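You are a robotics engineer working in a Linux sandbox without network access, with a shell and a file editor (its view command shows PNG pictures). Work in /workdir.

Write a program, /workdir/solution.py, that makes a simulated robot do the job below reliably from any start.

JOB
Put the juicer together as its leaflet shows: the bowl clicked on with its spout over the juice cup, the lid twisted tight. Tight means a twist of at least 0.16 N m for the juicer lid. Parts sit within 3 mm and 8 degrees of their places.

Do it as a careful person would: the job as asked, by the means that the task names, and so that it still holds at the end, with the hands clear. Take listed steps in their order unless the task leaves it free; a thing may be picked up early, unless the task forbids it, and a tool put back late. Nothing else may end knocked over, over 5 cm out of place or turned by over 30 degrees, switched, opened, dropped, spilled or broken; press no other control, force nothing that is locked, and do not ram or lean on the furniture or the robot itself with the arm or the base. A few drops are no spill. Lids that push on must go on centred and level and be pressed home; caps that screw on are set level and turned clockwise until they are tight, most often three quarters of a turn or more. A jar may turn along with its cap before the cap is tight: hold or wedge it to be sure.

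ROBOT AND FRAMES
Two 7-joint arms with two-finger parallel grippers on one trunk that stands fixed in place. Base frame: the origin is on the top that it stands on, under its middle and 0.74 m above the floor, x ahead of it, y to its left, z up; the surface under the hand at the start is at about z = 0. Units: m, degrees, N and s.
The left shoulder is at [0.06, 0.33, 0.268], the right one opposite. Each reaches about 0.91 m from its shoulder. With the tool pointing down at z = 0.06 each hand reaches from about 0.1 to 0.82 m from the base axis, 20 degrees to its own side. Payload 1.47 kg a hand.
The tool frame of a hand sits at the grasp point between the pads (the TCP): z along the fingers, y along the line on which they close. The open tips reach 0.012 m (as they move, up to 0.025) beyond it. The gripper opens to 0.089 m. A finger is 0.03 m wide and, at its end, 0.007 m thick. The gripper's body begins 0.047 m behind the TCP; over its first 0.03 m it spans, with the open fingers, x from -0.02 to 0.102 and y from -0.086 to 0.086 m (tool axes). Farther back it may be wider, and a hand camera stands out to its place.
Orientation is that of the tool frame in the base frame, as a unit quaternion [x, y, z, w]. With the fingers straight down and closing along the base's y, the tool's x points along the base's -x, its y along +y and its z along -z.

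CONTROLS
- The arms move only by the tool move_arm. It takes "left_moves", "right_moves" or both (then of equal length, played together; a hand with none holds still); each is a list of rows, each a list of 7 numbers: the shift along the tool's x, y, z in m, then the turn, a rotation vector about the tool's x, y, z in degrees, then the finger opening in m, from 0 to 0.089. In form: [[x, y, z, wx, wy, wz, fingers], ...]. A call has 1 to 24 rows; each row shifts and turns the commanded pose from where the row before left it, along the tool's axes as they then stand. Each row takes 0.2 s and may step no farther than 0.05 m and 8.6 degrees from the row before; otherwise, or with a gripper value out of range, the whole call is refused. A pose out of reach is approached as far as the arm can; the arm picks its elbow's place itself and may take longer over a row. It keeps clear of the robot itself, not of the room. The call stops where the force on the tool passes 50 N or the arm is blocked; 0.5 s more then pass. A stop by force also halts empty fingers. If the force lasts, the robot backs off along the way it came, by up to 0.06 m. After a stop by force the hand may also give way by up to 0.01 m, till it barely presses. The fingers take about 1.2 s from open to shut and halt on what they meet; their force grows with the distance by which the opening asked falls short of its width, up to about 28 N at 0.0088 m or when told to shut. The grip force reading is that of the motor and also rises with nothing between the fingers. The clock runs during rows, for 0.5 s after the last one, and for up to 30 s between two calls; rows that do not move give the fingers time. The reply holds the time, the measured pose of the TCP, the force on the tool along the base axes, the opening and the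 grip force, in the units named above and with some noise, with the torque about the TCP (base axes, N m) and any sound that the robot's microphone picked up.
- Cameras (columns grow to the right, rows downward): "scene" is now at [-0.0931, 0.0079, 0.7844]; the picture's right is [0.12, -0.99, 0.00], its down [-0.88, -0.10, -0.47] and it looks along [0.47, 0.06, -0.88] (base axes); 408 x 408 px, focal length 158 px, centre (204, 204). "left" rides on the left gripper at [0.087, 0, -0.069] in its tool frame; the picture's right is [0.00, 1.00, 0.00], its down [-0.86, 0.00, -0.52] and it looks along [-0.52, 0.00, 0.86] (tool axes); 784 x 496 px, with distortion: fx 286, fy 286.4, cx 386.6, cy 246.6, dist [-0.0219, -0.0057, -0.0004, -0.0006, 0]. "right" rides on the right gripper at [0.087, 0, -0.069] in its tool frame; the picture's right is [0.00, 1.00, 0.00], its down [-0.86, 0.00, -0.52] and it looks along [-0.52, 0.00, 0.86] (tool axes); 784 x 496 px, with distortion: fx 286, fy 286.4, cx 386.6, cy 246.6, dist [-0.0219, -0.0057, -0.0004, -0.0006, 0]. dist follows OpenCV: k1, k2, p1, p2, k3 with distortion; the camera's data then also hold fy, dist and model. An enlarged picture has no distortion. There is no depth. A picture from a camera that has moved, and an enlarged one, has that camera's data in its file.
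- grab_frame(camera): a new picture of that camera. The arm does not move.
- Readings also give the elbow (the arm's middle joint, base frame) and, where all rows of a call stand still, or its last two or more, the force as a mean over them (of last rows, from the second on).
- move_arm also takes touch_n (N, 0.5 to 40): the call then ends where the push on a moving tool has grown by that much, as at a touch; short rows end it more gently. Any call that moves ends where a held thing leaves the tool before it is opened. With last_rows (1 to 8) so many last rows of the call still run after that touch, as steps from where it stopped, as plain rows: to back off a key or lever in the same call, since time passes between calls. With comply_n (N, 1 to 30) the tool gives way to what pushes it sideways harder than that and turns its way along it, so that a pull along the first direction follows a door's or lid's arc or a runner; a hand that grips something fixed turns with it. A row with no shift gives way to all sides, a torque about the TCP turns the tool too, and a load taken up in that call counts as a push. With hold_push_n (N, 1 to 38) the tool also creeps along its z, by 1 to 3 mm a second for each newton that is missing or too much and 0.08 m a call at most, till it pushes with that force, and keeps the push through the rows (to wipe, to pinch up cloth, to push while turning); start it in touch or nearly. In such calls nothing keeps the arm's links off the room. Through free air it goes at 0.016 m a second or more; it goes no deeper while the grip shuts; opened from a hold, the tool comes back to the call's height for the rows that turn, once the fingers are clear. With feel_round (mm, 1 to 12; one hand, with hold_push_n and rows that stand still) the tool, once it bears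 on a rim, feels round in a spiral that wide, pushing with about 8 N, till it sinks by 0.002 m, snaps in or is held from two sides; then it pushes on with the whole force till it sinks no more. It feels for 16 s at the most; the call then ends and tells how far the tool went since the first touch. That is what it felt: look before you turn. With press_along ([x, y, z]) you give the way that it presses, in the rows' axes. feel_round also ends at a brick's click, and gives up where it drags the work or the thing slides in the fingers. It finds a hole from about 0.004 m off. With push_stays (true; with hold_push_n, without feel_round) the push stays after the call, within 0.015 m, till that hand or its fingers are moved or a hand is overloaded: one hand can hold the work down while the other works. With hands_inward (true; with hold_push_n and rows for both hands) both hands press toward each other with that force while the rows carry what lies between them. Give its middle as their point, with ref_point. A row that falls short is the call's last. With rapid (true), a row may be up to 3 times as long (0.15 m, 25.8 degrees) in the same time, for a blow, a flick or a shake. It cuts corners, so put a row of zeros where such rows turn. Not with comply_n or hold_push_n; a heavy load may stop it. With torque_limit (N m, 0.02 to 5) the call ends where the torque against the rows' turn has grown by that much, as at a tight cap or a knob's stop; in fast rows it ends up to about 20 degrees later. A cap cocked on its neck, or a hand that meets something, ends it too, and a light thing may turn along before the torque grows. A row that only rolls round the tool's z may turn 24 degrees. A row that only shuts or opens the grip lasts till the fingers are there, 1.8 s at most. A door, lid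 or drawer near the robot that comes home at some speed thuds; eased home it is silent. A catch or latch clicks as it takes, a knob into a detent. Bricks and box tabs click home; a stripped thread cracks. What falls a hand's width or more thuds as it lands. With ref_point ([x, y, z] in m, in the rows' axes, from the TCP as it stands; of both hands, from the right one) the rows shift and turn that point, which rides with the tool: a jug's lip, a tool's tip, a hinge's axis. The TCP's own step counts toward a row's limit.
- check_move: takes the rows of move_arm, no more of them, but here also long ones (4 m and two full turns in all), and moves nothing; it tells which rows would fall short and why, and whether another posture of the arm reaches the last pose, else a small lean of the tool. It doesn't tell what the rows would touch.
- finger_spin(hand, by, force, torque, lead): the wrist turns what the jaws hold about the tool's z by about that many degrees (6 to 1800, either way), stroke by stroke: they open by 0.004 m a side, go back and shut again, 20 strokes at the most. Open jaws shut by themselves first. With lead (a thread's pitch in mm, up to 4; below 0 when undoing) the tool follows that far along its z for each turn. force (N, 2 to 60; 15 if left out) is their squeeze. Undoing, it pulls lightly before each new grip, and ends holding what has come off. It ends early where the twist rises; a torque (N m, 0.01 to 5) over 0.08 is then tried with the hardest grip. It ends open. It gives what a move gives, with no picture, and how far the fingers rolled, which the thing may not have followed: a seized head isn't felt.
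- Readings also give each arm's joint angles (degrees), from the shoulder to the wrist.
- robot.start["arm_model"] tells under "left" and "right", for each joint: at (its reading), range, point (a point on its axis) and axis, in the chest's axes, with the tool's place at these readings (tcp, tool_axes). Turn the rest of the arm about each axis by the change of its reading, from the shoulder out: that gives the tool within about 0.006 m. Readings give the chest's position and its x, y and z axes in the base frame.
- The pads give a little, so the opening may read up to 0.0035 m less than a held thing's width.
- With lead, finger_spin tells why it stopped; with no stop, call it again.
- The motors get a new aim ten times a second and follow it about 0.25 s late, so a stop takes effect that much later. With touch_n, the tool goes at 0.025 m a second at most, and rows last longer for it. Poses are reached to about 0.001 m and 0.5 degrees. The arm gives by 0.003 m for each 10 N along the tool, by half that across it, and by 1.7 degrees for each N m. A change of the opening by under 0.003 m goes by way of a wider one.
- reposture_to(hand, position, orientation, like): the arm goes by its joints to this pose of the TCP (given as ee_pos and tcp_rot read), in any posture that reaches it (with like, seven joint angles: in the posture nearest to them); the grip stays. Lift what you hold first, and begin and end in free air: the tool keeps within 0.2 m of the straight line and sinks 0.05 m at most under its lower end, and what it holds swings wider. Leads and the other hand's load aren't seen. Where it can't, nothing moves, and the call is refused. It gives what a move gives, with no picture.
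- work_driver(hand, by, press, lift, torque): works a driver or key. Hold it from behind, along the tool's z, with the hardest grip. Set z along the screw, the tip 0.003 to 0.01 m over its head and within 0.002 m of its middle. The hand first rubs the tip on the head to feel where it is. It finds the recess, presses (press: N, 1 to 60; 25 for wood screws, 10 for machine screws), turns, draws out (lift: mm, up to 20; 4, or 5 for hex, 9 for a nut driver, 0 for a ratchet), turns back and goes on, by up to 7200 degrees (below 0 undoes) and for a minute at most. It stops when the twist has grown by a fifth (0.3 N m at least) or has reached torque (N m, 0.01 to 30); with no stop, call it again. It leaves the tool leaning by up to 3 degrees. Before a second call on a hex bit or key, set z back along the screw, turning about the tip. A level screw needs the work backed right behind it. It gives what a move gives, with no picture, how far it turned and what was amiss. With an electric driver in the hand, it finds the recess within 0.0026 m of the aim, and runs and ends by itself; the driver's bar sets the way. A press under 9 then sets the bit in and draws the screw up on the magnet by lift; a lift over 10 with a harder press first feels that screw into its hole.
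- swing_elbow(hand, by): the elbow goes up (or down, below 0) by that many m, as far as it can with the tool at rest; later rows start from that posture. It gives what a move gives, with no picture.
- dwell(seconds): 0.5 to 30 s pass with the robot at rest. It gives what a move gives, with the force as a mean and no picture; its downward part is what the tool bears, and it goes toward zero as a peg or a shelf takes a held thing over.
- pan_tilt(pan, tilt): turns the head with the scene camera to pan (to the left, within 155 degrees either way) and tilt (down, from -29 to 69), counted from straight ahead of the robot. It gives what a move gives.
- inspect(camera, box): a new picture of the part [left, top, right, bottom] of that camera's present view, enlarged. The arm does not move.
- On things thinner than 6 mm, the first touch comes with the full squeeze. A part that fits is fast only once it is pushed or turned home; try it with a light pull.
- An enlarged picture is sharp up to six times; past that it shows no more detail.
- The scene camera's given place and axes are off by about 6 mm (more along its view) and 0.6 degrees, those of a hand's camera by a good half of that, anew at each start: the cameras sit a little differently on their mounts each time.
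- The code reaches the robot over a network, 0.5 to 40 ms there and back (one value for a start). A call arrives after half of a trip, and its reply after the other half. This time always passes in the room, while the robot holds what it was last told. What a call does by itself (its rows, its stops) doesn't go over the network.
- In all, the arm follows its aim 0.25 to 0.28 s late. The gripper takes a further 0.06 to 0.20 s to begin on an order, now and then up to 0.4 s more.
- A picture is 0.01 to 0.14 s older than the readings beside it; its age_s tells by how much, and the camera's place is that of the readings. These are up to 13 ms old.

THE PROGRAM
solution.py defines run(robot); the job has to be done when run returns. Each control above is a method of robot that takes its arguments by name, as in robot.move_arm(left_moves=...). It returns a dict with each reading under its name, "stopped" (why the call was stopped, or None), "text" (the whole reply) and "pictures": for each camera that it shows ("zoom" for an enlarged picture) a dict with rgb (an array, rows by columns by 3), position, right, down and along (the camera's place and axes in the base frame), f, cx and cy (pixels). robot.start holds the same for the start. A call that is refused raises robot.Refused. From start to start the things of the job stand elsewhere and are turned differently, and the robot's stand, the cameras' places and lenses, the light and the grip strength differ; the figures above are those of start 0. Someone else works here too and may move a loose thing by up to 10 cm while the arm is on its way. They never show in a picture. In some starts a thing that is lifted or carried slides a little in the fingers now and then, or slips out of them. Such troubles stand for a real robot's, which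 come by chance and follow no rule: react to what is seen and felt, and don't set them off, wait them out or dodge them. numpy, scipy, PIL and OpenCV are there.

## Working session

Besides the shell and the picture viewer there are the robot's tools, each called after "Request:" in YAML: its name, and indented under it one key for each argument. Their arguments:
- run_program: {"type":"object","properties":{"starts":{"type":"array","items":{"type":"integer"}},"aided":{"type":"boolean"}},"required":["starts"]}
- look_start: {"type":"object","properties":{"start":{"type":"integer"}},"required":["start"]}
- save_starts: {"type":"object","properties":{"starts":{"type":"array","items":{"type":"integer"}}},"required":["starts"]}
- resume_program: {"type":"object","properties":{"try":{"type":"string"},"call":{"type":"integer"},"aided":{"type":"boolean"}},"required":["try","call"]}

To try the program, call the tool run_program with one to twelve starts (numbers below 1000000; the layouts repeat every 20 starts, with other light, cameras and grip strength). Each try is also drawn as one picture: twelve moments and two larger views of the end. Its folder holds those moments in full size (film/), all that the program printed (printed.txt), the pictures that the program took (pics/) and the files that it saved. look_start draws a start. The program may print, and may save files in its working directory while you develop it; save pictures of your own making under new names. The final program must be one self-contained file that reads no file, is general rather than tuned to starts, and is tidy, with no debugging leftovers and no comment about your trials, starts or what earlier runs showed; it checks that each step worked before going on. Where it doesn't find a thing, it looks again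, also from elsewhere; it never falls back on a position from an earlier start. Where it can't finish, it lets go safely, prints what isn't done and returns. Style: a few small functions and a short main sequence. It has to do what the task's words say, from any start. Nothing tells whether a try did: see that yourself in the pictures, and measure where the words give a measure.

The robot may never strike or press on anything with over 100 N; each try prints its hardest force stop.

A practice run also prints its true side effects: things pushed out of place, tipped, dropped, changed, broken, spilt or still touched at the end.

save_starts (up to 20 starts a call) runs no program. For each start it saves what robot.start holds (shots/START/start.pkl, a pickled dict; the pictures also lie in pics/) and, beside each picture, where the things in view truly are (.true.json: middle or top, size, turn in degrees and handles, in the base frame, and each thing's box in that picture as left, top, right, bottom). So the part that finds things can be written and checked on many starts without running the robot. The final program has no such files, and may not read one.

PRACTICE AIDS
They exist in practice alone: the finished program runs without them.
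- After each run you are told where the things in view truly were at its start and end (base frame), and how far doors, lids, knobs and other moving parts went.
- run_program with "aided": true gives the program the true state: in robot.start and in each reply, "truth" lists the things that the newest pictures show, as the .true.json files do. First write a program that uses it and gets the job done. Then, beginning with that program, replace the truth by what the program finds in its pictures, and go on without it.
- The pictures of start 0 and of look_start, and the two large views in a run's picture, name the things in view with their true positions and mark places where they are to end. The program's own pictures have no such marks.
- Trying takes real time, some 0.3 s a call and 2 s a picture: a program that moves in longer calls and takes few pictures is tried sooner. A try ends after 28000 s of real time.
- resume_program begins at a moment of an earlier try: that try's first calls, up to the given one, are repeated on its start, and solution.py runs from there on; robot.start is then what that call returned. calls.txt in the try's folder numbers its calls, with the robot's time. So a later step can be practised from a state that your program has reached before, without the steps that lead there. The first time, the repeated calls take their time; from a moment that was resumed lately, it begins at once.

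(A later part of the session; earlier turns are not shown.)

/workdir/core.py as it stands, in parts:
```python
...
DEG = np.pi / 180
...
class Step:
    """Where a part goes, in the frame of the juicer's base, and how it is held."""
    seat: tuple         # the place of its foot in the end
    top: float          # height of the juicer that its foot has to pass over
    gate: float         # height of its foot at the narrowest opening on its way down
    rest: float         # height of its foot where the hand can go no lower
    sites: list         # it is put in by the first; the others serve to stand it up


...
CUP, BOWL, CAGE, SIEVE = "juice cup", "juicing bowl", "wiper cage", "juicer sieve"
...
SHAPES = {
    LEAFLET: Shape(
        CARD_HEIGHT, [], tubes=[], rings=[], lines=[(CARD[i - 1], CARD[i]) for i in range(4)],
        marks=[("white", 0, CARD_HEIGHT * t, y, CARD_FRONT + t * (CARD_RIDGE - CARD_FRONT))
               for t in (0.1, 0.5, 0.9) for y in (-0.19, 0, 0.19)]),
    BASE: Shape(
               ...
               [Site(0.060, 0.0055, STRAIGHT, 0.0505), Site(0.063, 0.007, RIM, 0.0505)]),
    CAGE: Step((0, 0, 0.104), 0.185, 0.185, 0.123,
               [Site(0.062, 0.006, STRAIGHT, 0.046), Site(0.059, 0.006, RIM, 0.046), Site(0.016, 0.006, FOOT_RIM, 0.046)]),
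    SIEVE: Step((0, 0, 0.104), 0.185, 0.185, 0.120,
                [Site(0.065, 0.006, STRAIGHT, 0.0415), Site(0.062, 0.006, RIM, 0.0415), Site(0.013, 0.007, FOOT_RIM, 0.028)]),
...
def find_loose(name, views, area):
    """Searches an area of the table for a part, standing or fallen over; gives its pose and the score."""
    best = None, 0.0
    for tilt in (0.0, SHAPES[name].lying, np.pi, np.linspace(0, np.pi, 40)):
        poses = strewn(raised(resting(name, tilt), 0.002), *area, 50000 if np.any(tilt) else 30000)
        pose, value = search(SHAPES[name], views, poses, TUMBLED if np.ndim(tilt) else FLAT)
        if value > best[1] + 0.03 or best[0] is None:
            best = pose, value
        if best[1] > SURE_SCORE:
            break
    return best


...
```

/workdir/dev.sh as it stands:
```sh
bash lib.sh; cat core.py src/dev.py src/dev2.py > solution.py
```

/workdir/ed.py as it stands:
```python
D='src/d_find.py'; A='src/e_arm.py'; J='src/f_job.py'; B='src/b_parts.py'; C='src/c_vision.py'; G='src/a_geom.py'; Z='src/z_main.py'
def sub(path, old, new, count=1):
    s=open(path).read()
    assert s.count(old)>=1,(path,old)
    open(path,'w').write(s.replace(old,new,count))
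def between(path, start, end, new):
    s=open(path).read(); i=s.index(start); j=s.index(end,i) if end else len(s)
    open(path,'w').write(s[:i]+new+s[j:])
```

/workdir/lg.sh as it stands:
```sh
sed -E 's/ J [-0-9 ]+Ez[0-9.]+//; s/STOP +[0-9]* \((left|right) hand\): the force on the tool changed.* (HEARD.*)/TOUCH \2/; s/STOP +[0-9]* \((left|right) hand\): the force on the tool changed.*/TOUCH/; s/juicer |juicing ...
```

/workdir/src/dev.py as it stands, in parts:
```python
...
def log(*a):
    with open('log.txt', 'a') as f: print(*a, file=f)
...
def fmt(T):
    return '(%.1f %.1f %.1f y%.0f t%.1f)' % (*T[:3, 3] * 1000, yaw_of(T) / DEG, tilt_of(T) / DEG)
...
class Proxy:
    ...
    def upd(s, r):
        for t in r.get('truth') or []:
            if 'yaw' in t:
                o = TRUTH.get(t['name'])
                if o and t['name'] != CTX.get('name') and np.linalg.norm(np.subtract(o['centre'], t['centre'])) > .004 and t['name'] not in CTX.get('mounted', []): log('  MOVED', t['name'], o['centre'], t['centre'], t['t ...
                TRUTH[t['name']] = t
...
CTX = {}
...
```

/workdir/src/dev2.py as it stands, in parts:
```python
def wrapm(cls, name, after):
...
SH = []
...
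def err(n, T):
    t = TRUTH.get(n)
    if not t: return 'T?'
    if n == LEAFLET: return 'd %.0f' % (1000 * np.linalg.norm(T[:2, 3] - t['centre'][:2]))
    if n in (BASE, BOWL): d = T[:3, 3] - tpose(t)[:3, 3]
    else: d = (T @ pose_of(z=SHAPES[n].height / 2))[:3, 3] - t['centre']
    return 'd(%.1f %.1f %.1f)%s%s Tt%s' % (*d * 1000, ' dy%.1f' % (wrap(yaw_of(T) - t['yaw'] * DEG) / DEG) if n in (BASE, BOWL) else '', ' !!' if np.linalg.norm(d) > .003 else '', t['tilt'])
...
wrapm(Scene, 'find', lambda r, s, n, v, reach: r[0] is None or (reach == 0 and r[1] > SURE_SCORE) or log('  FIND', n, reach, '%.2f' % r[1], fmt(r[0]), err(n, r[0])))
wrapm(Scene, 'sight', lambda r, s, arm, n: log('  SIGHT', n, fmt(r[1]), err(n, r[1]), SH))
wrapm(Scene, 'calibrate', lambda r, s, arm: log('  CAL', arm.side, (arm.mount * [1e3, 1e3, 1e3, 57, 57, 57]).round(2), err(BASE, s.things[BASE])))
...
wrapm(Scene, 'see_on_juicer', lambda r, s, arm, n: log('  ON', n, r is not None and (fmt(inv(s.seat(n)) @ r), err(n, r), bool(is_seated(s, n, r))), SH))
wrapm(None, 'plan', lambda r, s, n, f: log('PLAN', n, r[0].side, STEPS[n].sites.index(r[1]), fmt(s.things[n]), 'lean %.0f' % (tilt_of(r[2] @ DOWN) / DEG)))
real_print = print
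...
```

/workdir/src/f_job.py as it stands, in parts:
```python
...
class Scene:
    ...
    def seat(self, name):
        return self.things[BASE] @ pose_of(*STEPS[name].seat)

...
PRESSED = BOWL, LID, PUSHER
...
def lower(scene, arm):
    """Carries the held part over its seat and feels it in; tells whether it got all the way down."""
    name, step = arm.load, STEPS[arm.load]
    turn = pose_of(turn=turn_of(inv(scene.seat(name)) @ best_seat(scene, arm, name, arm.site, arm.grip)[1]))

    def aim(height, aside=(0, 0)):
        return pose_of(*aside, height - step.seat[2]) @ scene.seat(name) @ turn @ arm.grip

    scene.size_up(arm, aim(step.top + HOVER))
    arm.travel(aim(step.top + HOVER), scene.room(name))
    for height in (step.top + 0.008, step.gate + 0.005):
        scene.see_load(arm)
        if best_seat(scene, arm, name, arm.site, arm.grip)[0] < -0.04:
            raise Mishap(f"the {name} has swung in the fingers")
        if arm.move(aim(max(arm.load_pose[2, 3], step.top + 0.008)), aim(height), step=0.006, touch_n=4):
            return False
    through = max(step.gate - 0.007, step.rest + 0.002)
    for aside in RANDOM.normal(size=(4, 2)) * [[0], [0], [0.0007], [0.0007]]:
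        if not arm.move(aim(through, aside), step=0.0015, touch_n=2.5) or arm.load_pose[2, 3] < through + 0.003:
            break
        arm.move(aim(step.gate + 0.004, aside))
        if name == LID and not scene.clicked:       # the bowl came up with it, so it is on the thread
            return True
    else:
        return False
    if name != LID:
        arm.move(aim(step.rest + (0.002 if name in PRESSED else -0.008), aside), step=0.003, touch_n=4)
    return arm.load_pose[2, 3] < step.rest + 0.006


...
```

```bash
cd /workdir; W=150 bash lg.sh runs/023_start1 | tail -22; W=150 bash lg.sh runs/023_start3 | grep -E "^  (LOAD|JUICER|ON|MOVED|FAIL|CAL|FIND)|PRINT|PLAN|HEARD|END" | sed -n 10,90p
```

```text
45 94s l  (244.8 601.9 89.6 y118 t0.3) F [-0.1, -0.3, -0.2] Tz 0.01 w53.0  
  MOVED cup [0.245, 0.601, 0.057] [0.364, 0.232, 0.194] 0
46 99s l lower>size_up>travel (364.4 231.9 226.8 y79 t0.3) F [-0.3, -0.2, -1.6] Tz -0.01 w53.0  
  JUICER True d(-0.5 1.1 0.0) dy0.5 Tt0 [0.89, 0.86, 0.83]
  MOVED cup [0.364, 0.232, 0.194] [0.207, 0.121, 0.076] 0
48 103s l lower>travel (207.3 121.9 108.2 y79 t0.2) F [0.3, -0.1, -0.7] Tz 0.02 w53.0  
  LOAD cup (207.3 121.9 42.1 y19 t0.0) d(0.3 0.9 0.1) Tt0 [0.9, 0.9, 0.89] slid 0.2
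50 105s l lower (207.6 120.7 86.8 y80 t0.2) F [0.7, -0.4, 0.6] Tz 0.0 w53.0  
  LOAD cup (207.3 120.7 20.5 y20 t0.2) d(0.4 0.7 -0.5) Tt0 [0.89, 0.9, 0.9] slid 0.3
52 106s l lower (208.4 120.9 84.0 y80 t0.0) F [-0.5, 0.3, -0.8] Tz 0.0 w53.0  
53 108s l lower (208.3 120.6 77.6 y80 t0.0) F [0.5, 0.9, -1.0] Tz 0.04 w53.0  
54 109s l lower (208.0 121.4 75.0 y80 t0.0) F [-0.3, 0.0, 1.1] Tz 0.01 w53.0 TOUCH
55 110s l let_go>fingers (208.4 121.4 74.9 y80 t0.0) F [0.1, 0.1, -0.1] Tz -0.03 w58.7  
56 111s l let_go>fingers (208.4 121.4 74.9 y80 t0.0) F [0.7, 0.0, -0.9] Tz 0.01 w68.8  
57 112s l let_go (208.8 120.8 135.2 y79 t0.1) F [-0.1, -0.6, 0.2] Tz 0.01 w68.8  
  ON cup ('(0.4 0.4 0.0 y0 t0.3)', 'd(0.2 0.3 0.0) Tt0', True) [0.94, 0.94, 0.94]
PRINT the cup is in place
  FAIL plan no hand can take the bowl where it lies []
PRINT Not done: bowl, cage, sieve, auger, lid, pusher, as no hand can take the bowl where it lies
59 113s l withdraw>park>travel (208.4 120.4 150.4 y80 t0.2) F [-0.2, 1.0, -0.5] Tz 0.02 w68.8  
60 117s l withdraw>park>travel (432.1 457.2 419.8 y180 t7.8) F [0.2, 0.0, 0.4] Tz 0.05 w68.8  
END  cup 0.8/0 t0 bowl 413.7/-96 t0 dy-58 cage 397.2/-100 t0 ieve 543.8/-100 t0 uger 226.0/-104 t0  lid 272.6/-169 t0 sher 302.0/-183 t0
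  CAL left [-1.25 -1.01  4.38 -0.01 -0.25  0.42] d(-0.3 -0.3 0.0) dy-1.7 Tt0
  CAL right [-0.92  1.3   0.88  0.19 -0.09 -0.08] d(0.3 -0.1 0.0) dy-1.7 Tt0
PLAN cup left 0 (322.0 489.0 0.1 y-146 t0.0) lean 10
  MOVED cup [0.323, 0.491, 0.058] [0.202, 0.117, 0.194] 1
  JUICER True d(-0.5 -0.4 0.0) dy-1.8 Tt0 [0.78, 0.76, 0.78]
  MOVED cup [0.202, 0.117, 0.194] [0.266, 0.227, 0.076] 0
  LOAD cup (265.7 227.8 43.0 y125 t0.1) d(-0.3 0.8 -0.0) Tt0 [0.88, 0.87, 0.88] slid 0.9
  LOAD cup (265.9 226.5 20.9 y125 t0.3) d(0.0 0.4 -0.1) Tt0 [0.78, 0.8, 0.78] slid 0.2
  ON cup ('(1.4 0.3 -0.3 y0 t0.2)', 'd(0.3 0.5 -0.3) Tt0', True) [0.93, 0.94, 0.94]
PRINT the cup is in place
PLAN bowl right 0 (306.7 -202.6 3.3 y114 t0.0) lean 0
  MOVED bowl [0.324, -0.178, 0.047] [0.323, -0.176, 0.052] 1
  MOVED bowl [0.323, -0.176, 0.052] [0.146, 0.142, 0.105] 1
  MOVED bowl [0.146, 0.142, 0.105] [0.187, 0.204, 0.187] 2
  JUICER True d(0.3 -0.0 0.0) dy-1.1 Tt0 [0.8, 0.78, 0.79]
  MOVED bowl [0.187, 0.204, 0.187] [0.284, 0.145, 0.186] 1
  LOAD bowl (307.9 133.6 139.6 y-152 t1.8) d(-3.3 1.2 -2.4) dy0.8 !! Tt1 [0.41, 0.53, 0.7] slid 19.7
  LOAD bowl (312.9 133.7 142.0 y-154 t1.4) d(2.0 -0.3 2.0) dy-0.0 Tt1 [0.72, 0.85, 0.69] slid 4.8
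78 140s r click>press (336.5 94.1 200.6 y-146 t1.0) F [-2.4, -4.6, 7.9] Tz 0.06 w4.8  HEARD snap
  ON bowl ('(0.9 -0.2 -1.5 y0 t0.2)', 'd(1.1 0.3 -1.5) dy-0.0 Tt0', True) [0.85, 0.85, 0.86]
PRINT the bowl is in place
PLAN cage left 0 (454.8 527.3 1.3 y-135 t0.0) lean 0
  MOVED cage [0.453, 0.53, 0.064] [0.452, 0.531, 0.07] 0
  MOVED cage [0.452, 0.531, 0.07] [0.395, 0.208, 0.264] 1
  JUICER True d(-0.5 -0.3 0.0) dy-1.0 Tt0 [0.81, 0.82, 0.83]
  MOVED cage [0.395, 0.208, 0.264] [0.308, 0.136, 0.264] 1
  LOAD cage (308.5 136.2 225.1 y156 t1.2) d(0.1 -0.5 -0.9) Tt1 [0.42, 0.82, 0.81] slid 9.6
  LOAD cage (308.9 136.1 193.2 y156 t0.2) d(-0.2 0.1 -0.8) Tt0 [0.81, 0.82, 0.8] slid 0.4
  MOVED cage [0.308, 0.134, 0.171] [0.309, 0.132, 0.25] 0
  MOVED cage [0.309, 0.132, 0.25] [0.394, 0.205, 0.253] 0
  JUICER True d(-0.7 -0.4 0.0) dy-1.0 Tt0 [0.82, 0.85, 0.85]
  MOVED cage [0.394, 0.205, 0.253] [0.31, 0.136, 0.254] 0
  LOAD cage (310.5 136.6 215.4 y156 t0.3) d(0.3 0.4 -0.6) Tt0 [0.8, 0.8, 0.8] slid 0.5
  LOAD cage (307.1 135.9 193.6 y156 t0.2) d(-0.0 -0.2 -0.4) Tt0 [0.8, 0.8, 0.8] slid 0.3
  MOVED cage [0.308, 0.135, 0.199] [0.308, 0.134, 0.249] 0
  MOVED cage [0.308, 0.134, 0.249] [0.393, 0.208, 0.253] 0
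  JUICER True d(-0.5 -0.4 0.0) dy-1.0 Tt0 [0.81, 0.82, 0.84]
  MOVED cage [0.393, 0.208, 0.253] [0.309, 0.133, 0.255] 0
  LOAD cage (309.1 132.6 216.4 y156 t0.2) d(0.2 -0.4 -0.6) Tt0 [0.81, 0.82, 0.81] slid 0.4
  LOAD cage (308.7 134.5 193.3 y156 t0.3) d(-0.1 -0.6 -0.7) Tt0 [0.81, 0.8, 0.8] slid 0.5
  MOVED cage [0.308, 0.134, 0.171] [0.309, 0.138, 0.249] 1
  MOVED cage [0.309, 0.138, 0.249] [0.393, 0.203, 0.252] 0
  JUICER True d(-0.6 -0.2 0.0) dy-1.0 Tt0 [0.83, 0.86, 0.84]
  MOVED cage [0.393, 0.203, 0.252] [0.31, 0.137, 0.254] 0
  LOAD cage (310.1 137.0 215.1 y156 t0.2) d(0.3 0.0 -0.9) Tt0 [0.8, 0.8, 0.81] slid 0.8
  LOAD cage (309.1 136.0 194.9 y156 t0.2) d(-0.1 0.1 -0.1) Tt0 [0.81, 0.81, 0.82] slid 0.4
PRINT the cage does not go in; trying again
  LOAD cage (223.3 15.6 30.2 y140 t0.2) d(0.2 -0.4 -0.8) Tt0 [0.84, 0.85, 0.85] slid 0.5
PLAN cage left 0 (221.3 18.5 -0.4 y140 t0.2) lean 0
  MOVED cage [0.219, 0.018, 0.058] [0.218, 0.017, 0.066] 0
  MOVED cage [0.218, 0.017, 0.066] [0.393, 0.205, 0.255] 0
  JUICER True d(-0.4 -0.3 0.0) dy-1.0 Tt0 [0.82, 0.82, 0.86]
  MOVED cage [0.393, 0.205, 0.255] [0.307, 0.136, 0.251] 1
  LOAD cage (307.4 137.0 212.6 y156 t0.8) d(0.4 0.5 -0.4) Tt1 [0.82, 0.83, 0.83] slid 0.7
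  LOAD cage (310.1 134.0 193.5 y156 t0.2) d(0.1 0.1 -0.5) Tt0 [0.81, 0.82, 0.83] slid 0.2
  JUICER True d(-0.2 -0.2 0.0) dy-1.0 Tt0 [0.72, 0.78, 0.79]
  ON cage ('(0.5 0.2 -0.2 y0 t0.1)', 'd(-0.1 -0.1 -0.2) Tt0', True) [0.72, 0.78, 0.79, 0.92, 0.91, 0.6]
PRINT the cage is in place
PLAN sieve right 0 (482.5 -366.2 1.1 y-166 t0.0) lean 0
  MOVED sieve [0.481, -0.361, 0.063] [0.398, 0.075, 0.242] 7
  MOVED sieve [0.398, 0.075, 0.242] [0.41, 0.101, 0.245] 3
  JUICER True d(0.5 -0.1 0.0) dy-1.0 Tt0 [0.67, 0.73, 0.74]
  MOVED sieve [0.41, 0.101, 0.245] [0.306, 0.132, 0.245] 3
  LOAD sieve (304.7 133.2 205.4 y-94 t2.9) d(0.6 0.6 -0.6) Tt3 [0.6, 0.9, 0.9] slid 10.7
  LOAD sieve (310.9 136.5 192.2 y-94 t0.0) d(0.9 0.5 -0.8) Tt0 [0.89, 0.88, 0.9] slid 0.6
  JUICER True d(0.3 -0.4 0.0) dy-1.0 Tt0 [0.8, 0.81, 0.8]
  ON sieve ('(-0.6 -2.6 0.4 y-0 t0.9)', 'd(-0.3 2.1 0.4) Tt0', False) [0.8, 0.81, 0.8, 0.72, 0.83, 0.83]
  JUICER True d(-0.0 -0.2 0.0) dy-1.0 Tt0 [0.84, 0.82, 0.84]
  ON sieve ('(-4.0 -1.4 1.0 y0 t1.9)', 'd(1.9 1.1 1.0) Tt0', False) [0.84, 0.82, 0.84, 0.67, 0.8, 0.64]
  JUICER True d(-0.1 -0.6 0.0) dy-1.0 Tt0 [0.82, 0.83, 0.81]
  ON sieve ('(-1.2 -0.9 1.2 y-0 t2.3)', 'd(1.0 -1.1 1.2) Tt0', True) [0.82, 0.83, 0.81, 0.66, 0.8, 0.64]
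PRINT the sieve is in place
PLAN auger right 0 (287.8 -423.9 1.5 y130 t0.0) lean 0
  MOVED auger [0.279, -0.423, 0.041] [0.283, -0.422, 0.039] 0
PRINT the auger has left the fingers; trying again
PLAN auger right 0 (285.1 -421.1 0.0 y130 t0.0) lean 0
  MOVED auger [0.281, -0.42, 0.059] [0.281, -0.42, 0.069] 0
  MOVED auger [0.281, -0.42, 0.069] [0.181, 0.09, 0.119] 1
  MOVED auger [0.181, 0.09, 0.119] [0.202, 0.138, 0.257] 1
  JUICER True d(0.4 -0.3 0.0) dy-1.0 Tt0 [0.78, 0.76, 0.73]
  MOVED auger [0.202, 0.138, 0.257] [0.31, 0.138, 0.252] 1
```

```bash
cd /workdir; W=150 bash lg.sh runs/023_start3 | grep -v MOVED | awk '/PLAN cage/{c++} c==1' | sed -n 8,48p;  W=150 bash lg.sh runs/023_start3 | grep -v MOVED | awk '/PLAN cage/{c++} c==2' | sed -n 12,26p; W=150 bash lg.sh runs/023_start3 | grep -v MOVED | awk '/PLAN auger/{c++} c==1' | head -12; W=150 bash lg.sh runs/023_start1 | grep FIND
```

```text
91 156s l  (451.7 484.6 109.5 y178 t0.5) F [-0.5, -0.1, 0.1] Tz 0.01 w5.5  
92 156s l lower>size_up>travel (450.6 485.9 115.9 y178 t0.4) F [0.2, 0.2, -1.7] Tz 0.0 w5.5  
93 161s l lower>size_up>travel (351.6 194.2 302.1 y106 t0.2) F [0.0, -0.2, 0.7] Tz -0.01 w5.5  
  JUICER True d(-0.5 -0.3 0.0) dy-1.0 Tt0 [0.81, 0.82, 0.83]
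95 164s l lower>travel (264.3 122.2 302.0 y106 t0.3) F [1.3, 0.1, -0.6] Tz 0.03 w5.5  
  LOAD cage (308.5 136.2 225.1 y156 t1.2) d(0.1 -0.5 -0.9) Tt1 [0.42, 0.82, 0.81] slid 9.6
97 166s l lower (265.2 123.3 270.7 y106 t1.0) F [-0.5, -0.5, 0.3] Tz 0.0 w5.5  
  LOAD cage (308.9 136.1 193.2 y156 t0.2) d(-0.2 0.1 -0.8) Tt0 [0.81, 0.82, 0.8] slid 0.4
99 167s l lower (266.3 122.7 267.2 y106 t1.3) F [-1.0, -0.8, -0.7] Tz 0.0 w5.5  
100 169s l lower (267.0 122.3 260.2 y106 t1.3) F [0.3, 0.3, 0.3] Tz -0.02 w5.5 TOUCH
101 170s l lower (265.4 122.3 266.8 y106 t1.0) F [0.0, 0.3, -0.7] Tz 0.01 w5.5  
102 172s l lower (265.5 122.4 256.0 y106 t1.0) F [-0.5, -0.2, -0.3] Tz 0.02 w5.5  
103 176s l lower (264.9 121.8 209.9 y106 t0.9) F [-0.1, 0.1, 0.5] Tz -0.01 w5.5 TOUCH
104 178s l lower>size_up>travel (265.8 119.8 288.9 y106 t0.8) F [-1.0, -0.5, -0.6] Tz 0.02 w5.5  
105 179s l lower>size_up>travel (351.0 192.0 291.4 y106 t1.0) F [-0.3, -1.2, -0.1] Tz 0.02 w5.5  
  JUICER True d(-0.7 -0.4 0.0) dy-1.0 Tt0 [0.82, 0.85, 0.85]
107 181s l lower>travel (266.7 123.3 293.0 y106 t0.9) F [-0.7, -0.8, -0.3] Tz 0.01 w5.5  
  LOAD cage (310.5 136.6 215.4 y156 t0.3) d(0.3 0.4 -0.6) Tt0 [0.8, 0.8, 0.8] slid 0.5
109 184s l lower (263.4 122.4 271.2 y106 t0.9) F [-0.4, 0.2, -1.3] Tz -0.02 w5.5  
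  LOAD cage (307.1 135.9 193.6 y156 t0.2) d(-0.0 -0.2 -0.4) Tt0 [0.8, 0.8, 0.8] slid 0.3
111 185s l lower (265.1 122.6 268.0 y106 t1.4) F [-0.8, -0.5, -0.1] Tz 0.01 w5.5  
112 187s l lower (265.3 122.5 256.8 y106 t1.2) F [0.7, 0.0, -0.8] Tz -0.01 w5.5  
113 190s l lower (263.7 122.5 237.7 y106 t1.0) F [4.4, 0.3, -0.2] Tz -0.01 w5.5 TOUCH
114 191s l lower>size_up>travel (264.5 121.7 288.1 y106 t1.3) F [-0.6, -0.5, -0.3] Tz 0.04 w5.5  
115 192s l lower>size_up>travel (350.0 194.7 292.1 y106 t1.3) F [-0.4, 0.1, -0.3] Tz -0.01 w5.5  
  JUICER True d(-0.5 -0.4 0.0) dy-1.0 Tt0 [0.81, 0.82, 0.84]
117 195s l lower>travel (265.9 119.9 294.3 y106 t1.3) F [-0.1, -0.3, 0.1] Tz 0.0 w5.5  
  LOAD cage (309.1 132.6 216.4 y156 t0.2) d(0.2 -0.4 -0.6) Tt0 [0.81, 0.82, 0.81] slid 0.4
119 198s l lower (265.4 122.0 271.1 y106 t1.4) F [-0.4, -0.1, 0.6] Tz 0.0 w5.5  
  LOAD cage (308.7 134.5 193.3 y156 t0.3) d(-0.1 -0.6 -0.7) Tt0 [0.81, 0.8, 0.8] slid 0.5
121 199s l lower (265.4 121.9 267.7 y106 t1.4) F [0.3, 0.2, -0.1] Tz -0.03 w5.5  
122 201s l lower (265.5 122.3 254.7 y106 t1.4) F [-0.2, 0.5, -0.1] Tz 0.01 w5.5  
123 205s l lower (265.0 121.5 209.9 y106 t1.0) F [-0.6, -0.3, 0.5] Tz 0.01 w5.5 TOUCH
124 207s l lower>size_up>travel (265.5 124.9 288.2 y106 t1.5) F [-0.1, -0.3, -1.1] Tz 0.0 w5.5  
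125 208s l lower>size_up>travel (349.3 190.7 291.5 y106 t1.2) F [-0.3, 0.6, -1.0] Tz 0.03 w5.5  
  JUICER True d(-0.6 -0.2 0.0) dy-1.0 Tt0 [0.83, 0.86, 0.84]
127 211s l lower>travel (267.2 124.2 293.0 y106 t1.3) F [0.1, -0.6, -0.6] Tz 0.03 w5.5  
  LOAD cage (310.1 137.0 215.1 y156 t0.2) d(0.3 0.0 -0.9) Tt0 [0.8, 0.8, 0.81] slid 0.8
129 213s l lower (265.5 123.0 272.3 y106 t1.1) F [-0.4, -0.1, -0.2] Tz 0.05 w5.5  
  LOAD cage (309.1 136.0 194.9 y156 t0.2) d(-0.1 0.1 -0.1) Tt0 [0.81, 0.81, 0.82] slid 0.4
131 214s l lower (266.1 122.4 269.5 y106 t1.1) F [1.4, -0.3, -0.8] Tz 0.03 w5.5  
  JUICER True d(-0.4 -0.3 0.0) dy-1.0 Tt0 [0.82, 0.82, 0.86]
159 261s l lower>travel (263.5 124.0 299.3 y106 t0.3) F [0.7, -0.8, -0.4] Tz -0.03 w5.5  
  LOAD cage (307.4 137.0 212.6 y156 t0.8) d(0.4 0.5 -0.4) Tt1 [0.82, 0.83, 0.83] slid 0.7
161 263s l lower (266.2 122.5 280.3 y106 t0.7) F [0.5, 0.3, -0.7] Tz 0.0 w5.5  
  LOAD cage (310.1 134.0 193.5 y156 t0.2) d(0.1 0.1 -0.5) Tt0 [0.81, 0.82, 0.83] slid 0.2
163 264s l lower (265.4 122.2 277.9 y106 t0.8) F [0.6, -0.4, -0.3] Tz -0.03 w5.5  
164 266s l lower (266.4 122.4 270.3 y106 t0.8) F [0.5, -0.4, 0.1] Tz 0.01 w5.5 TOUCH
165 267s l lower (265.2 123.5 275.8 y107 t0.5) F [-0.6, 0.4, 0.8] Tz 0.02 w5.5  
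166 269s l lower (265.6 122.5 264.4 y107 t0.4) F [-0.3, 0.5, -0.2] Tz -0.02 w5.5  
167 274s l lower (265.4 121.6 210.3 y107 t0.4) F [-0.4, 0.1, -0.3] Tz 0.04 w5.5 TOUCH
168 275s l let_go>fingers (265.3 121.6 210.2 y107 t0.4) F [0.1, -0.6, 0.7] Tz 0.02 w12.1  
169 276s l let_go>fingers (265.4 121.6 210.2 y107 t0.4) F [-0.3, -0.6, -0.3] Tz -0.02 w22.0  
170 277s l let_go (264.9 123.2 272.5 y107 t0.5) F [-0.2, 0.7, -0.5] Tz 0.0 w22.0  
  JUICER True d(-0.2 -0.2 0.0) dy-1.0 Tt0 [0.72, 0.78, 0.79]
  ON cage ('(0.5 0.2 -0.2 y0 t0.1)', 'd(-0.1 -0.1 -0.2) Tt0', True) [0.72, 0.78, 0.79, 0.92, 0.91, 0.6]
PLAN auger right 0 (287.8 -423.9 1.5 y130 t0.0) lean 0
211 343s r pick>travel (289.9 -426.3 164.6 y-90 t0.1) F [-0.9, 0.0, -0.3] Tz 0.02 w42.6  
212 344s r pick>travel>lift_elbow (290.2 -426.3 164.4 y-90 t0.2) F [-0.3, 0.1, -0.2] Tz 0.0 w42.6  
  SIGHT auger (287.7 -423.2 -1.2 y130 t0.0) d(0.7 -0.2 -1.2) Tt0 [0.85, 0.86, 0.87, 0.86]
214 345s r pick (287.9 -423.1 161.3 y-91 t0.1) F [-0.5, 0.0, -0.2] Tz -0.02 w42.6  
215 346s r pick (285.5 -421.4 125.2 y-91 t0.0) F [-0.5, 0.1, -0.2] Tz 0.01 w42.6  
216 347s r pick (286.4 -421.0 89.4 y-91 t0.0) F [0.9, -1.0, 0.3] Tz -0.02 w42.6  
217 349s r pick>fingers (286.3 -421.2 89.3 y-90 t0.2) F [0.4, -0.8, -0.4] Tz 0.01 w18.2  
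218 350s r  (285.0 -420.4 109.6 y-90 t0.5) F [0.4, 0.2, -0.6] Tz 0.03 w18.4  
219 351s r lower>size_up>travel (285.1 -420.3 120.3 y-90 t0.5) F [-0.9, 0.4, -1.3] Tz -0.01 w0.1 STOP  1 (right hand): the held thing left the tool; t
PRINT the auger has left the fingers; trying again
220 352s r let_go>fingers (285.1 -420.3 120.3 y-90 t0.5) F [-0.7, 0.7, 0.1] Tz -0.01 w22.5  
  FIND leaflet None 0.54 (497.7 143.4 0.0 y0 t0.0) d 5
  FIND base None 0.72 (258.2 214.7 1.1 y-31 t0.0) d(-1.6 8.4 1.1) dy-0.1 !! Tt0
  FIND lid None 0.61 (358.2 464.8 2.5 y-16 t0.0) d(-3.8 5.8 -1.5) !! Tt0
  FIND cage None 0.56 (363.8 595.3 2.5 y40 t0.0) d(-2.2 6.3 -1.5) !! Tt0
  FIND cup None 0.55 (239.0 609.0 0.9 y58 t0.0) d(-5.0 8.0 -3.1) !! Tt0
  FIND auger None 0.58 (176.7 5.8 3.2 y-132 t0.0) d(-0.3 9.8 3.2) !! Tt0
  FIND bowl None 0.51 (440.2 -155.5 87.7 y0 t180.0) d(-2.0 9.6 83.7) dy89.0 !! Tt0
  FIND sieve None 0.52 (444.5 -299.6 2.8 y-122 t0.0) d(-0.5 5.4 -1.2) !! Tt0
  FIND pusher None 0.55 (161.4 500.3 -0.7 y-155 t0.0) d(-6.6 6.3 -4.7) !! Tt0
```

```bash
cd /workdir; python - <<'E'
from ed import *
sub(B,"CAGE: Step((0, 0, 0.104), 0.185, 0.185, 0.123,","CAGE: Step((0, 0, 0.104), 0.185, 0.185, 0.135,")
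sub(B,"SIEVE: Step((0, 0, 0.104), 0.185, 0.185, 0.120,","SIEVE: Step((0, 0, 0.104), 0.185, 0.185, 0.135,")
sub(B,"# height of its foot where the hand can go no lower","# height that its foot has to come down to while it is held")
sub(J,"aim(step.rest + (0.002 if name in PRESSED else -0.008), aside)","aim(step.rest + 0.002 if name in PRESSED else step.seat[2] - 0.008, aside)")
sub(D,'''    best = None, 0.0
    for tilt in (0.0, SHAPES[name].lying, np.pi, np.linspace(0, np.pi, 40)):''','''    best, steepest = (None, 0.0), 100 * DEG if name == BOWL else np.pi
    for tilt in (0.0, SHAPES[name].lying, steepest, np.linspace(0, steepest, 40)):''')
sub('src/dev.py',"t['name'] != CTX.get('name') and","t['name'] != CTX.get('load') and")
sub('src/dev2.py',"wrapm(None, 'plan', lambda r, s, n, f: log(","wrapm(None, 'plan', lambda r, s, n, f: CTX.update(load=n) or log(")
sub('src/dev2.py',"wrapm(Scene, 'sight', lambda r, s, arm, n: log('  SIGHT', n, fmt(r[1]), err(n, r[1]), SH))","wrapm(Scene, 'sight', lambda r, s, arm, n: log('  SIGHT', n, fmt(r[1]), err(n, r[1]), SH[:7]))")
E
bash dev.sh; cat > sm.sh <<'E'
for d in "$@"; do echo "== $d"; W=${W:-150} bash lg.sh $d | grep -E "PRINT|FAIL|MOVED|HEARD pop|HEARD thud|STOP|END|Error|SLOW|(LOAD|ON|CAL|JUICER).*!!|JUICER False|FIND.*t[0-9][0-9]|FIND.* 0\.17 |PLAN.* [12] \(|ON .*False" | grep -vE "is in place|held thing le" | head -${N:-30}; done
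E
```

```text
(no output)
```

Request:
run_program:
  starts: [1,7,8,9,10,11,12,13]
  aided: true

```text
start 1: the program ran to its end; ended at 123 s after 64 calls; force stops 0; side effects: none; picture: runs/024_start1/film.png
truly, at the start (base frame, m): juicer base middle [0.241, 0.175, 0.066], turned -31.0 degrees; wiper cage middle [0.366, 0.589, 0.042], turned -90.0 degrees; juicer sieve middle [0.445, -0.305, 0.043], turned -89.0 degrees; auger middle [0.177, -0.004, 0.039], turned -122.0 degrees; pusher middle [0.168, 0.494, 0.042], turned 107.0 degrees; juice cup middle [0.244, 0.601, 0.037], turned -9.0 degrees; juicing bowl middle [0.419, -0.184, 0.047], turned -89.0 degrees; juicer lid middle [0.362, 0.459, 0.041], turned -90.0 degrees; juicer leaflet middle [0.5, 0.139, 0.133], turned -90.0 degrees; right juicer tray middle [0.344, -0.232, 0.006], turned -89.0 degrees
truly, at the end (base frame, m): juicer base middle [0.241, 0.175, 0.066], turned -31.0 degrees; wiper cage middle [0.366, 0.589, 0.042], turned -90.0 degrees; juicer sieve middle [0.445, -0.305, 0.043], turned -89.0 degrees; auger middle [0.177, -0.004, 0.039], turned -122.0 degrees; pusher middle [0.168, 0.494, 0.042], turned 107.0 degrees; juice cup middle [0.207, 0.121, 0.042], turned -53.0 degrees; juicing bowl middle [0.419, -0.184, 0.047], turned -89.0 degrees; juicer lid middle [0.362, 0.459, 0.041], turned -90.0 degrees; right juicer tray middle [0.344, -0.232, 0.006], turned -89.0 degrees
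the juice cup is in place
Not done: juicing bowl, wiper cage, juicer sieve, auger, juicer lid, pusher, as no hand can take the juicing bowl where it lies

start 7: the program ran to its end; ended at 682 s after 295 calls; force stops 0; side effects: none; picture: runs/024_start7/film.png
truly, at the start (base frame, m): juicer base middle [0.191, 0.107, 0.066], turned 49.0 degrees; wiper cage middle [0.426, 0.499, 0.042], turned -13.0 degrees; juicer sieve middle [0.32, -0.427, 0.043], turned -67.0 degrees; auger middle [0.541, -0.304, 0.039], turned 115.0 degrees; pusher middle [0.24, 0.447, 0.042], turned -105.0 degrees; juice cup middle [0.267, 0.346, 0.037], turned -104.0 degrees; juicing bowl middle [0.293, -0.25, 0.047], turned -165.0 degrees; juicer lid middle [0.408, 0.351, 0.041], turned -90.0 degrees; juicer leaflet middle [0.496, 0.05, 0.133], turned -90.0 degrees; right juicer tray middle [0.351, -0.33, 0.006], turned -95.0 degrees; left juicer tray middle [0.313, 0.415, 0.006], turned -90.0 degrees
truly, at the end (base frame, m): juicer base middle [0.191, 0.107, 0.066], turned 49.0 degrees; wiper cage middle [0.164, 0.131, 0.142], turned -83.0 degrees; juicer sieve middle [0.011, -0.225, 0.037], turned -93.0 degrees; auger middle [0.541, -0.304, 0.039], turned 115.0 degrees; pusher middle [0.24, 0.447, 0.042], turned -105.0 degrees; juice cup middle [0.239, 0.065, 0.042], turned -120.0 degrees; juicing bowl middle [0.194, 0.13, 0.143], turned 50.0 degrees; juicer lid middle [0.408, 0.351, 0.041], turned -90.0 degrees; right juicer tray middle [0.351, -0.33, 0.006], turned -95.0 degrees; left juicer tray middle [0.313, 0.415, 0.006], turned -90.0 degrees
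the juice cup is in place
the juicing bowl is in place
the wiper cage is in place
the juicer sieve has left the fingers; trying again
the fingers missed the juicer sieve; trying again
Not done: juicer sieve, auger, juicer lid, pusher, as the juicer sieve cannot be found

start 8: the program ran to its end; ended at 444 s after 294 calls; force stops 0; side effects: none; picture: runs/024_start8/film.png
truly, at the start (base frame, m): juicer base middle [0.296, 0.085, 0.066], turned -35.0 degrees; wiper cage middle [0.457, 0.486, 0.042], turned -88.0 degrees; juicer sieve middle [0.307, -0.114, 0.039], turned -148.0 degrees; auger middle [0.294, -0.308, 0.043], turned 80.0 degrees; pusher middle [0.259, 0.512, 0.042], turned 145.0 degrees; juice cup middle [0.349, 0.466, 0.037], turned -171.0 degrees; juicing bowl middle [0.485, -0.3, 0.047], turned 6.0 degrees; juicer lid middle [0.455, 0.356, 0.041], turned -88.0 degrees; juicer leaflet middle [0.546, 0.05, 0.133], turned -90.0 degrees; left juicer tray middle [0.359, 0.419, 0.006], turned -88.0 degrees; right juicer tray middle [0.381, -0.315, 0.006], turned -90.0 degrees
truly, at the end (base frame, m): juicer base middle [0.296, 0.085, 0.066], turned -35.0 degrees; wiper cage middle [0.317, 0.116, 0.142], turned -153.0 degrees; juicer sieve middle [0.318, 0.116, 0.143], turned -131.0 degrees; pusher middle [0.317, 0.114, 0.225], turned 169.0 degrees; juice cup middle [0.258, 0.034, 0.042], turned 71.0 degrees; juicing bowl middle [0.319, 0.084, 0.143], turned -34.0 degrees; juicer lid middle [0.317, 0.115, 0.21], turned -171.0 degrees; right juicer tray middle [0.381, -0.315, 0.006], turned -90.0 degrees; left juicer tray middle [0.359, 0.419, 0.006], turned -88.0 degrees
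the juice cup is in place
the fingers missed the juicing bowl; trying again
the juicing bowl is in place
the wiper cage is in place
the juicer sieve is in place
the auger is in place
the juicer lid is in place
the pusher is in place

start 9: the program ran to its end; ended at 380 s after 268 calls; force stops 0; side effects: none; picture: runs/024_start9/film.png
truly, at the start (base frame, m): juicer base middle [0.299, 0.154, 0.066], turned 134.0 degrees; wiper cage middle [0.476, 0.528, 0.042], turned -90.0 degrees; juicer sieve middle [0.413, -0.362, 0.043], turned -70.0 degrees; auger middle [0.28, -0.352, 0.043], turned -79.0 degrees; pusher middle [0.348, 0.359, 0.042], turned 34.0 degrees; juice cup middle [0.304, 0.541, 0.037], turned 179.0 degrees; juicing bowl middle [0.325, -0.211, 0.047], turned -89.0 degrees; juicer lid middle [0.472, 0.398, 0.041], turned -90.0 degrees; juicer leaflet middle [0.546, 0.1, 0.133], turned -90.0 degrees; right juicer tray middle [0.358, -0.265, 0.006], turned -90.0 degrees; left juicer tray middle [0.376, 0.463, 0.006], turned -90.0 degrees
truly, at the end (base frame, m): juicer base middle [0.299, 0.154, 0.066], turned 134.0 degrees; wiper cage middle [0.476, 0.528, 0.042], turned -90.0 degrees; juicer sieve middle [0.413, -0.362, 0.043], turned -70.0 degrees; auger middle [0.28, -0.352, 0.043], turned -79.0 degrees; pusher middle [0.348, 0.359, 0.042], turned 34.0 degrees; juice cup middle [0.344, 0.199, 0.042], turned -73.0 degrees; juicing bowl middle [0.288, 0.155, 0.144], turned 111.0 degrees; juicer lid middle [0.472, 0.398, 0.041], turned -90.0 degrees; left juicer tray middle [0.376, 0.463, 0.006], turned -90.0 degrees; right juicer tray middle [0.358, -0.265, 0.006], turned -90.0 degrees
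the juice cup is in place
the bowl does not click; trying again
the bowl does not click; trying again
the bowl does not click; trying again
the bowl does not click; trying again
the bowl does not click; trying again
the bowl does not click; trying again
the bowl does not click; trying again
the bowl does not click; trying again
the bowl does not click; trying again
the bowl does not click; trying again
the bowl does not click; trying again
the bowl does not click; trying again
Not done: juicing bowl, wiper cage, juicer sieve, auger, juicer lid, pusher, as the juicing bowl could not be put in

start 10: the program ran to its end; ended at 352 s after 220 calls; force stops 0; side effects: none; picture: runs/024_start10/film.png
truly, at the start (base frame, m): juicer base middle [0.238, 0.068, 0.066], turned 152.0 degrees; wiper cage middle [0.362, 0.596, 0.042], turned -176.0 degrees; juicer sieve middle [0.449, -0.309, 0.043], turned -88.0 degrees; auger middle [0.249, -0.14, 0.043], turned 171.0 degrees; pusher middle [0.326, 0.313, 0.038], turned -142.0 degrees; juice cup middle [0.23, 0.256, 0.033], turned -130.0 degrees; juicing bowl middle [0.421, -0.189, 0.047], turned -88.0 degrees; juicer lid middle [0.373, 0.457, 0.041], turned -88.0 degrees; juicer leaflet middle [0.492, 0.146, 0.133], turned -90.0 degrees; right juicer tray middle [0.347, -0.237, 0.006], turned -88.0 degrees
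truly, at the end (base frame, m): juicer base middle [0.239, 0.068, 0.066], turned 152.0 degrees; wiper cage middle [0.22, 0.036, 0.142], turned 79.0 degrees; juicer sieve middle [0.22, 0.035, 0.143], turned -21.0 degrees; pusher middle [0.221, 0.036, 0.226], turned -156.0 degrees; juice cup middle [0.268, 0.124, 0.042], turned 15.0 degrees; juicing bowl middle [0.216, 0.066, 0.143], turned 152.0 degrees; juicer lid middle [0.221, 0.035, 0.211], turned 158.0 degrees; right juicer tray middle [0.347, -0.237, 0.006], turned -88.0 degrees; left juicer tray middle [0.275, 0.518, 0.006], turned -88.0 degrees
the juice cup is in place
the juicing bowl is in place
the wiper cage is in place
the juicer sieve is in place
the auger is in place
the juicer lid is in place
the pusher is in place

start 11: the program ran to its end; ended at 417 s after 267 calls; force stops 0; side effects: none; picture: runs/024_start11/film.png
truly, at the start (base frame, m): juicer base middle [0.256, 0.061, 0.066], turned -56.0 degrees; wiper cage middle [0.348, 0.549, 0.042], turned 0.0 degrees; juicer sieve middle [0.555, -0.372, 0.039], turned 137.0 degrees; auger middle [0.292, -0.224, 0.043], turned 148.0 degrees; pusher middle [0.297, 0.37, 0.042], turned 84.0 degrees; juice cup middle [0.283, 0.276, 0.033], turned 77.0 degrees; juicing bowl middle [0.434, -0.219, 0.047], turned -90.0 degrees; juicer lid middle [0.453, 0.4, 0.041], turned -90.0 degrees; juicer leaflet middle [0.546, 0.1, 0.133], turned -90.0 degrees; right juicer tray middle [0.358, -0.265, 0.006], turned -90.0 degrees
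truly, at the end (base frame, m): juicer base middle [0.256, 0.061, 0.066], turned -56.0 degrees; wiper cage middle [0.285, 0.082, 0.142], turned -95.0 degrees; juicer sieve middle [0.285, 0.082, 0.143], turned -174.0 degrees; pusher middle [0.286, 0.082, 0.226], turned 27.0 degrees; juice cup middle [0.204, 0.025, 0.042], turned -111.0 degrees; juicing bowl middle [0.277, 0.053, 0.143], turned -57.0 degrees; juicer lid middle [0.286, 0.082, 0.211], turned -174.0 degrees; left juicer tray middle [0.358, 0.465, 0.006], turned -90.0 degrees; right juicer tray middle [0.358, -0.265, 0.006], turned -90.0 degrees
the fingers missed the juice cup; trying again
the juice cup is in place
the juicing bowl is in place
the wiper cage is in place
the juicer sieve is in place
the auger is in place
the juicer lid is in place
the pusher is in place

start 12: the program ran to its end; ended at 304 s after 184 calls; force stops 1, the hardest at 50 N; side effects: none; picture: runs/024_start12/film.png
truly, at the start (base frame, m): juicer base middle [0.293, 0.13, 0.066], turned 161.0 degrees; wiper cage middle [0.458, 0.53, 0.042], turned -90.0 degrees; juicer sieve middle [0.485, -0.278, 0.043], turned 114.0 degrees; auger middle [0.322, -0.326, 0.043], turned 78.0 degrees; pusher middle [0.403, 0.29, 0.038], turned 164.0 degrees; juice cup middle [0.346, 0.377, 0.037], turned -73.0 degrees; juicing bowl middle [0.283, -0.167, 0.047], turned 170.0 degrees; juicer lid middle [0.453, 0.4, 0.041], turned -90.0 degrees; juicer leaflet middle [0.546, 0.1, 0.133], turned -90.0 degrees; right juicer tray middle [0.352, -0.278, 0.006], turned -95.0 degrees
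truly, at the end (base frame, m): juicer base middle [0.293, 0.13, 0.066], turned 161.0 degrees; wiper cage middle [0.458, 0.53, 0.042], turned -90.0 degrees; juicer sieve middle [0.485, -0.278, 0.043], turned 114.0 degrees; auger middle [0.322, -0.326, 0.043], turned 78.0 degrees; pusher middle [0.403, 0.29, 0.038], turned 164.0 degrees; juice cup middle [0.3, 0.27, 0.027], turned -5.0 degrees; juicing bowl middle [0.283, -0.167, 0.047], turned 170.0 degrees; juicer lid middle [0.453, 0.4, 0.041], turned -90.0 degrees; left juicer tray middle [0.358, 0.465, 0.006], turned -90.0 degrees; right juicer tray middle [0.352, -0.278, 0.006], turned -95.0 degrees
the juice cup has left the fingers; trying again
the juice cup is not where it was; trying again
the juice cup is not where it was; trying again
the juice cup is not where it was; trying again
the fingers missed the juice cup; trying again
the juice cup lies otherwise than it seemed; trying again
the juice cup lies otherwise than it seemed; trying again
the juice cup lies otherwise than it seemed; trying again
the fingers met something at the juice cup; trying again
the juice cup lies otherwise than it seemed; trying again
the juice cup lies otherwise than it seemed; trying again
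the juice cup is not where it was; trying again
Not done: juice cup, juicing bowl, wiper cage, juicer sieve, auger, juicer lid, pusher, as the juice cup could not be put in

start 13: the program ran to its end; ended at 496 s after 313 calls; force stops 0; side effects: none; picture: runs/024_start13/film.png
truly, at the start (base frame, m): juicer base middle [0.247, 0.011, 0.066], turned 128.0 degrees; wiper cage middle [0.458, 0.53, 0.042], turned -90.0 degrees; juicer sieve middle [0.248, -0.356, 0.043], turned 32.0 degrees; auger middle [0.302, -0.254, 0.043], turned 92.0 degrees; pusher middle [0.277, 0.18, 0.038], turned 85.0 degrees; juice cup middle [0.333, 0.295, 0.033], turned -41.0 degrees; juicing bowl middle [0.45, -0.283, 0.047], turned -20.0 degrees; juicer lid middle [0.453, 0.4, 0.041], turned -90.0 degrees; juicer leaflet middle [0.546, 0.1, 0.133], turned -90.0 degrees; right juicer tray middle [0.359, -0.274, 0.006], turned -89.0 degrees
truly, at the end (base frame, m): juicer base middle [0.247, 0.011, 0.066], turned 128.0 degrees; wiper cage middle [0.458, 0.53, 0.042], turned -90.0 degrees; juicer sieve middle [0.248, -0.356, 0.043], turned 32.0 degrees; auger middle [0.302, -0.254, 0.043], turned 92.0 degrees; pusher middle [0.277, 0.18, 0.038], turned 85.0 degrees; juice cup middle [0.298, 0.051, 0.042], turned -1.0 degrees; juicing bowl middle [0.247, -0.019, 0.143], turned 34.0 degrees; juicer lid middle [0.453, 0.4, 0.041], turned -90.0 degrees; right juicer tray middle [0.359, -0.274, 0.006], turned -89.0 degrees; left juicer tray middle [0.358, 0.465, 0.006], turned -90.0 degrees
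the juice cup is in place
the juicing bowl has swung in the fingers; trying again
the juicing bowl has swung in the fingers; trying again
the juicing bowl has swung in the fingers; trying again
the juicing bowl has swung in the fingers; trying again
the juicing bowl has swung in the fingers; trying again
the bowl does not click; trying again
the bowl does not click; trying again
the bowl does not click; trying again
the bowl does not click; trying again
the bowl does not click; trying again
the bowl does not click; trying again
the bowl does not click; trying again
Not done: juicing bowl, wiper cage, juicer sieve, auger, juicer lid, pusher, as the juicing bowl could not be put in
```

```bash
cd /workdir; W=150 bash lg.sh runs/024_start1 | grep -E "FIND bowl"; echo; W=140 bash lg.sh runs/024_start9 | grep -E "^  (LOAD|JUICER|ON|MOVED|FAIL|CAL|SIGHT|FIND base)|PRINT|PLAN|HEARD|END" | head -40
```

```text
  FIND bowl None 0.46 (491.6 -508.4 91.9 y87 t90.0) d(49.5 -343.3 87.9) dy175.6 !! Tt0

  FIND base None 0.83 (274.6 122.1 -2.2 y135 t0.0) d(1.9 -6.5 -2.2) dy1.1 !! Tt0
  SIGHT base (267.5 126.8 1.1 y138 t0.0) d(-5.2 -1.9 1.1) dy3.8 !! Tt0 [0.3, 0.8, 0.78, 0.79]
  SIGHT base (272.6 124.1 1.3 y133 t0.0) d(-0.1 -4.6 1.3) dy-1.1 !! Tt0 [0.57, 0.82, 0.82, 0.78]
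  SIGHT base (276.9 126.4 1.0 y134 t0.0) d(4.1 -2.2 1.0) dy0.2 !! Tt0 [0.48, 0.82, 0.68, 0.75]
  SIGHT base (275.8 131.5 1.0 y134 t0.0) d(3.1 2.9 1.0) dy0.2 !! Tt0 [0.31, 0.83, 0.68, 0.79]
  CAL left [-0.09  2.03  3.08 -0.32 -0.18 -0.35] d(-0.2 -0.2 0.0) dy0.1 Tt0
  SIGHT base (270.0 129.7 -3.1 y134 t0.0) d(-2.7 1.1 -3.1) dy0.0 !! Tt0 [0.54, 0.85, 0.65, 0.83]
  SIGHT base (269.4 126.3 -2.3 y135 t0.0) d(-3.3 -2.3 -2.3) dy0.6 !! Tt0 [0.38, 0.78, 0.77, 0.75]
  SIGHT base (271.6 124.4 -2.3 y136 t0.0) d(-1.2 -4.2 -2.3) dy1.5 !! Tt0 [0.45, 0.76, 0.76, 0.77]
  SIGHT base (275.5 126.6 -2.6 y135 t0.0) d(2.8 -2.0 -2.6) dy0.8 !! Tt0 [0.65, 0.78, 0.84, 0.82]
  CAL right [-0.77 -2.36 -4.18 -0.25  0.26  0.1 ] d(-0.6 -1.2 0.0) dy0.5 Tt0
PLAN cup left 0 (309.0 539.5 2.9 y32 t0.0) lean 10
  SIGHT cup (303.3 540.8 3.9 y32 t0.0) d(-0.7 -0.2 -0.1) Tt0 [0.36, 0.93, 0.93, 0.93, 0.89]
  JUICER True d(0.2 0.1 0.0) dy0.7 Tt0 [0.93, 0.89, 0.88]
  LOAD cup (341.4 199.6 42.9 y135 t0.5) d(-0.4 -0.3 -0.1) Tt0 [0.79, 0.88, 0.92] slid 1.6
  LOAD cup (343.3 198.7 20.5 y135 t0.3) d(0.2 -0.4 0.5) Tt1 [0.93, 0.7, 0.73] slid 0.2
  ON cup ('(-0.5 0.2 0.2 y0 t0.2)', 'd(0.3 -0.5 0.2) Tt0', True) [0.9, 0.91, 0.91]
PRINT the cup is in place
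PLAN bowl right 0 (346.8 -194.8 3.5 y-88 t0.0) lean 0
  SIGHT bowl (348.5 -192.9 3.1 y-89 t0.0) d(0.3 -0.8 -0.9) dy-0.4 Tt0 [0.45, 0.89, 0.89, 0.9, 0.9, 0.9, 0.87]
  JUICER True d(-0.6 -0.8 0.0) dy69.7 Tt0 [0.43, 0.73, 0.55]
  LOAD bowl (271.8 126.0 155.2 y-151 t0.8) d(-0.4 -0.4 2.2) dy1.7 Tt0 [0.53, 0.65, 0.68] slid 3.9
  LOAD bowl (272.8 127.8 137.5 y-157 t0.1) d(0.5 -0.8 3.5) dy0.5 !! Tt1 [0.67, 0.66, 0.68] slid 0.5
PRINT the bowl does not click; trying again
  ON bowl ('(1.2 0.7 -0.9 y-0 t0.6)', 'd(0.1 -2.0 -0.9) dy0.4 Tt0', True) [0.81, 0.81, 0.8]
PLAN bowl left 0 (271.3 126.6 99.1 y-157 t0.6) lean 0
  SIGHT bowl (271.5 127.1 99.6 y-157 t0.0) d(0.3 -1.5 -0.4) dy-0.2 Tt0 [0.86, 0.88, 0.85, 0.87, 0.85, 0.86, 0.84]
PRINT the bowl does not click; trying again
  ON bowl ('(0.6 0.8 -1.1 y-1 t0.4)', 'd(0.7 -0.8 -1.1) dy0.1 Tt0', True) [0.88, 0.87, 0.87]
PLAN bowl left 0 (271.9 126.8 98.9 y-157 t0.4) lean 0
  SIGHT bowl (272.2 126.8 99.1 y-158 t0.0) d(1.0 -0.8 -0.9) dy-0.6 Tt0 [0.85, 0.86, 0.85, 0.85, 0.85, 0.85, 0.81]
PRINT the bowl does not click; trying again
  ON bowl ('(0.9 -0.2 -1.4 y-2 t0.5)', 'd(-0.4 -1.1 -1.4) dy0.5 Tt0', True) [0.83, 0.83, 0.83]
PLAN bowl left 0 (271.3 127.6 98.6 y-158 t0.5) lean 0
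  SIGHT bowl (272.2 127.5 99.4 y-159 t0.0) d(0.5 -1.1 -0.6) dy-0.2 Tt0 [0.84, 0.86, 0.86, 0.86, 0.86, 0.85, 0.81]
PRINT the bowl does not click; trying again
  ON bowl ('(-1.6 -0.2 -1.1 y-1 t0.3)', 'd(0.6 -0.5 -1.1) dy1.0 Tt0', True) [0.59, 0.86, 0.87]
PLAN bowl left 0 (273.6 128.6 98.9 y-157 t0.3) lean 0
  SIGHT bowl (273.9 128.6 99.1 y-158 t0.0) d(0.9 -0.5 -0.9) dy-0.0 Tt0 [0.85, 0.84, 0.85, 0.85, 0.85, 0.84, 0.84]
PRINT the bowl does not click; trying again
```

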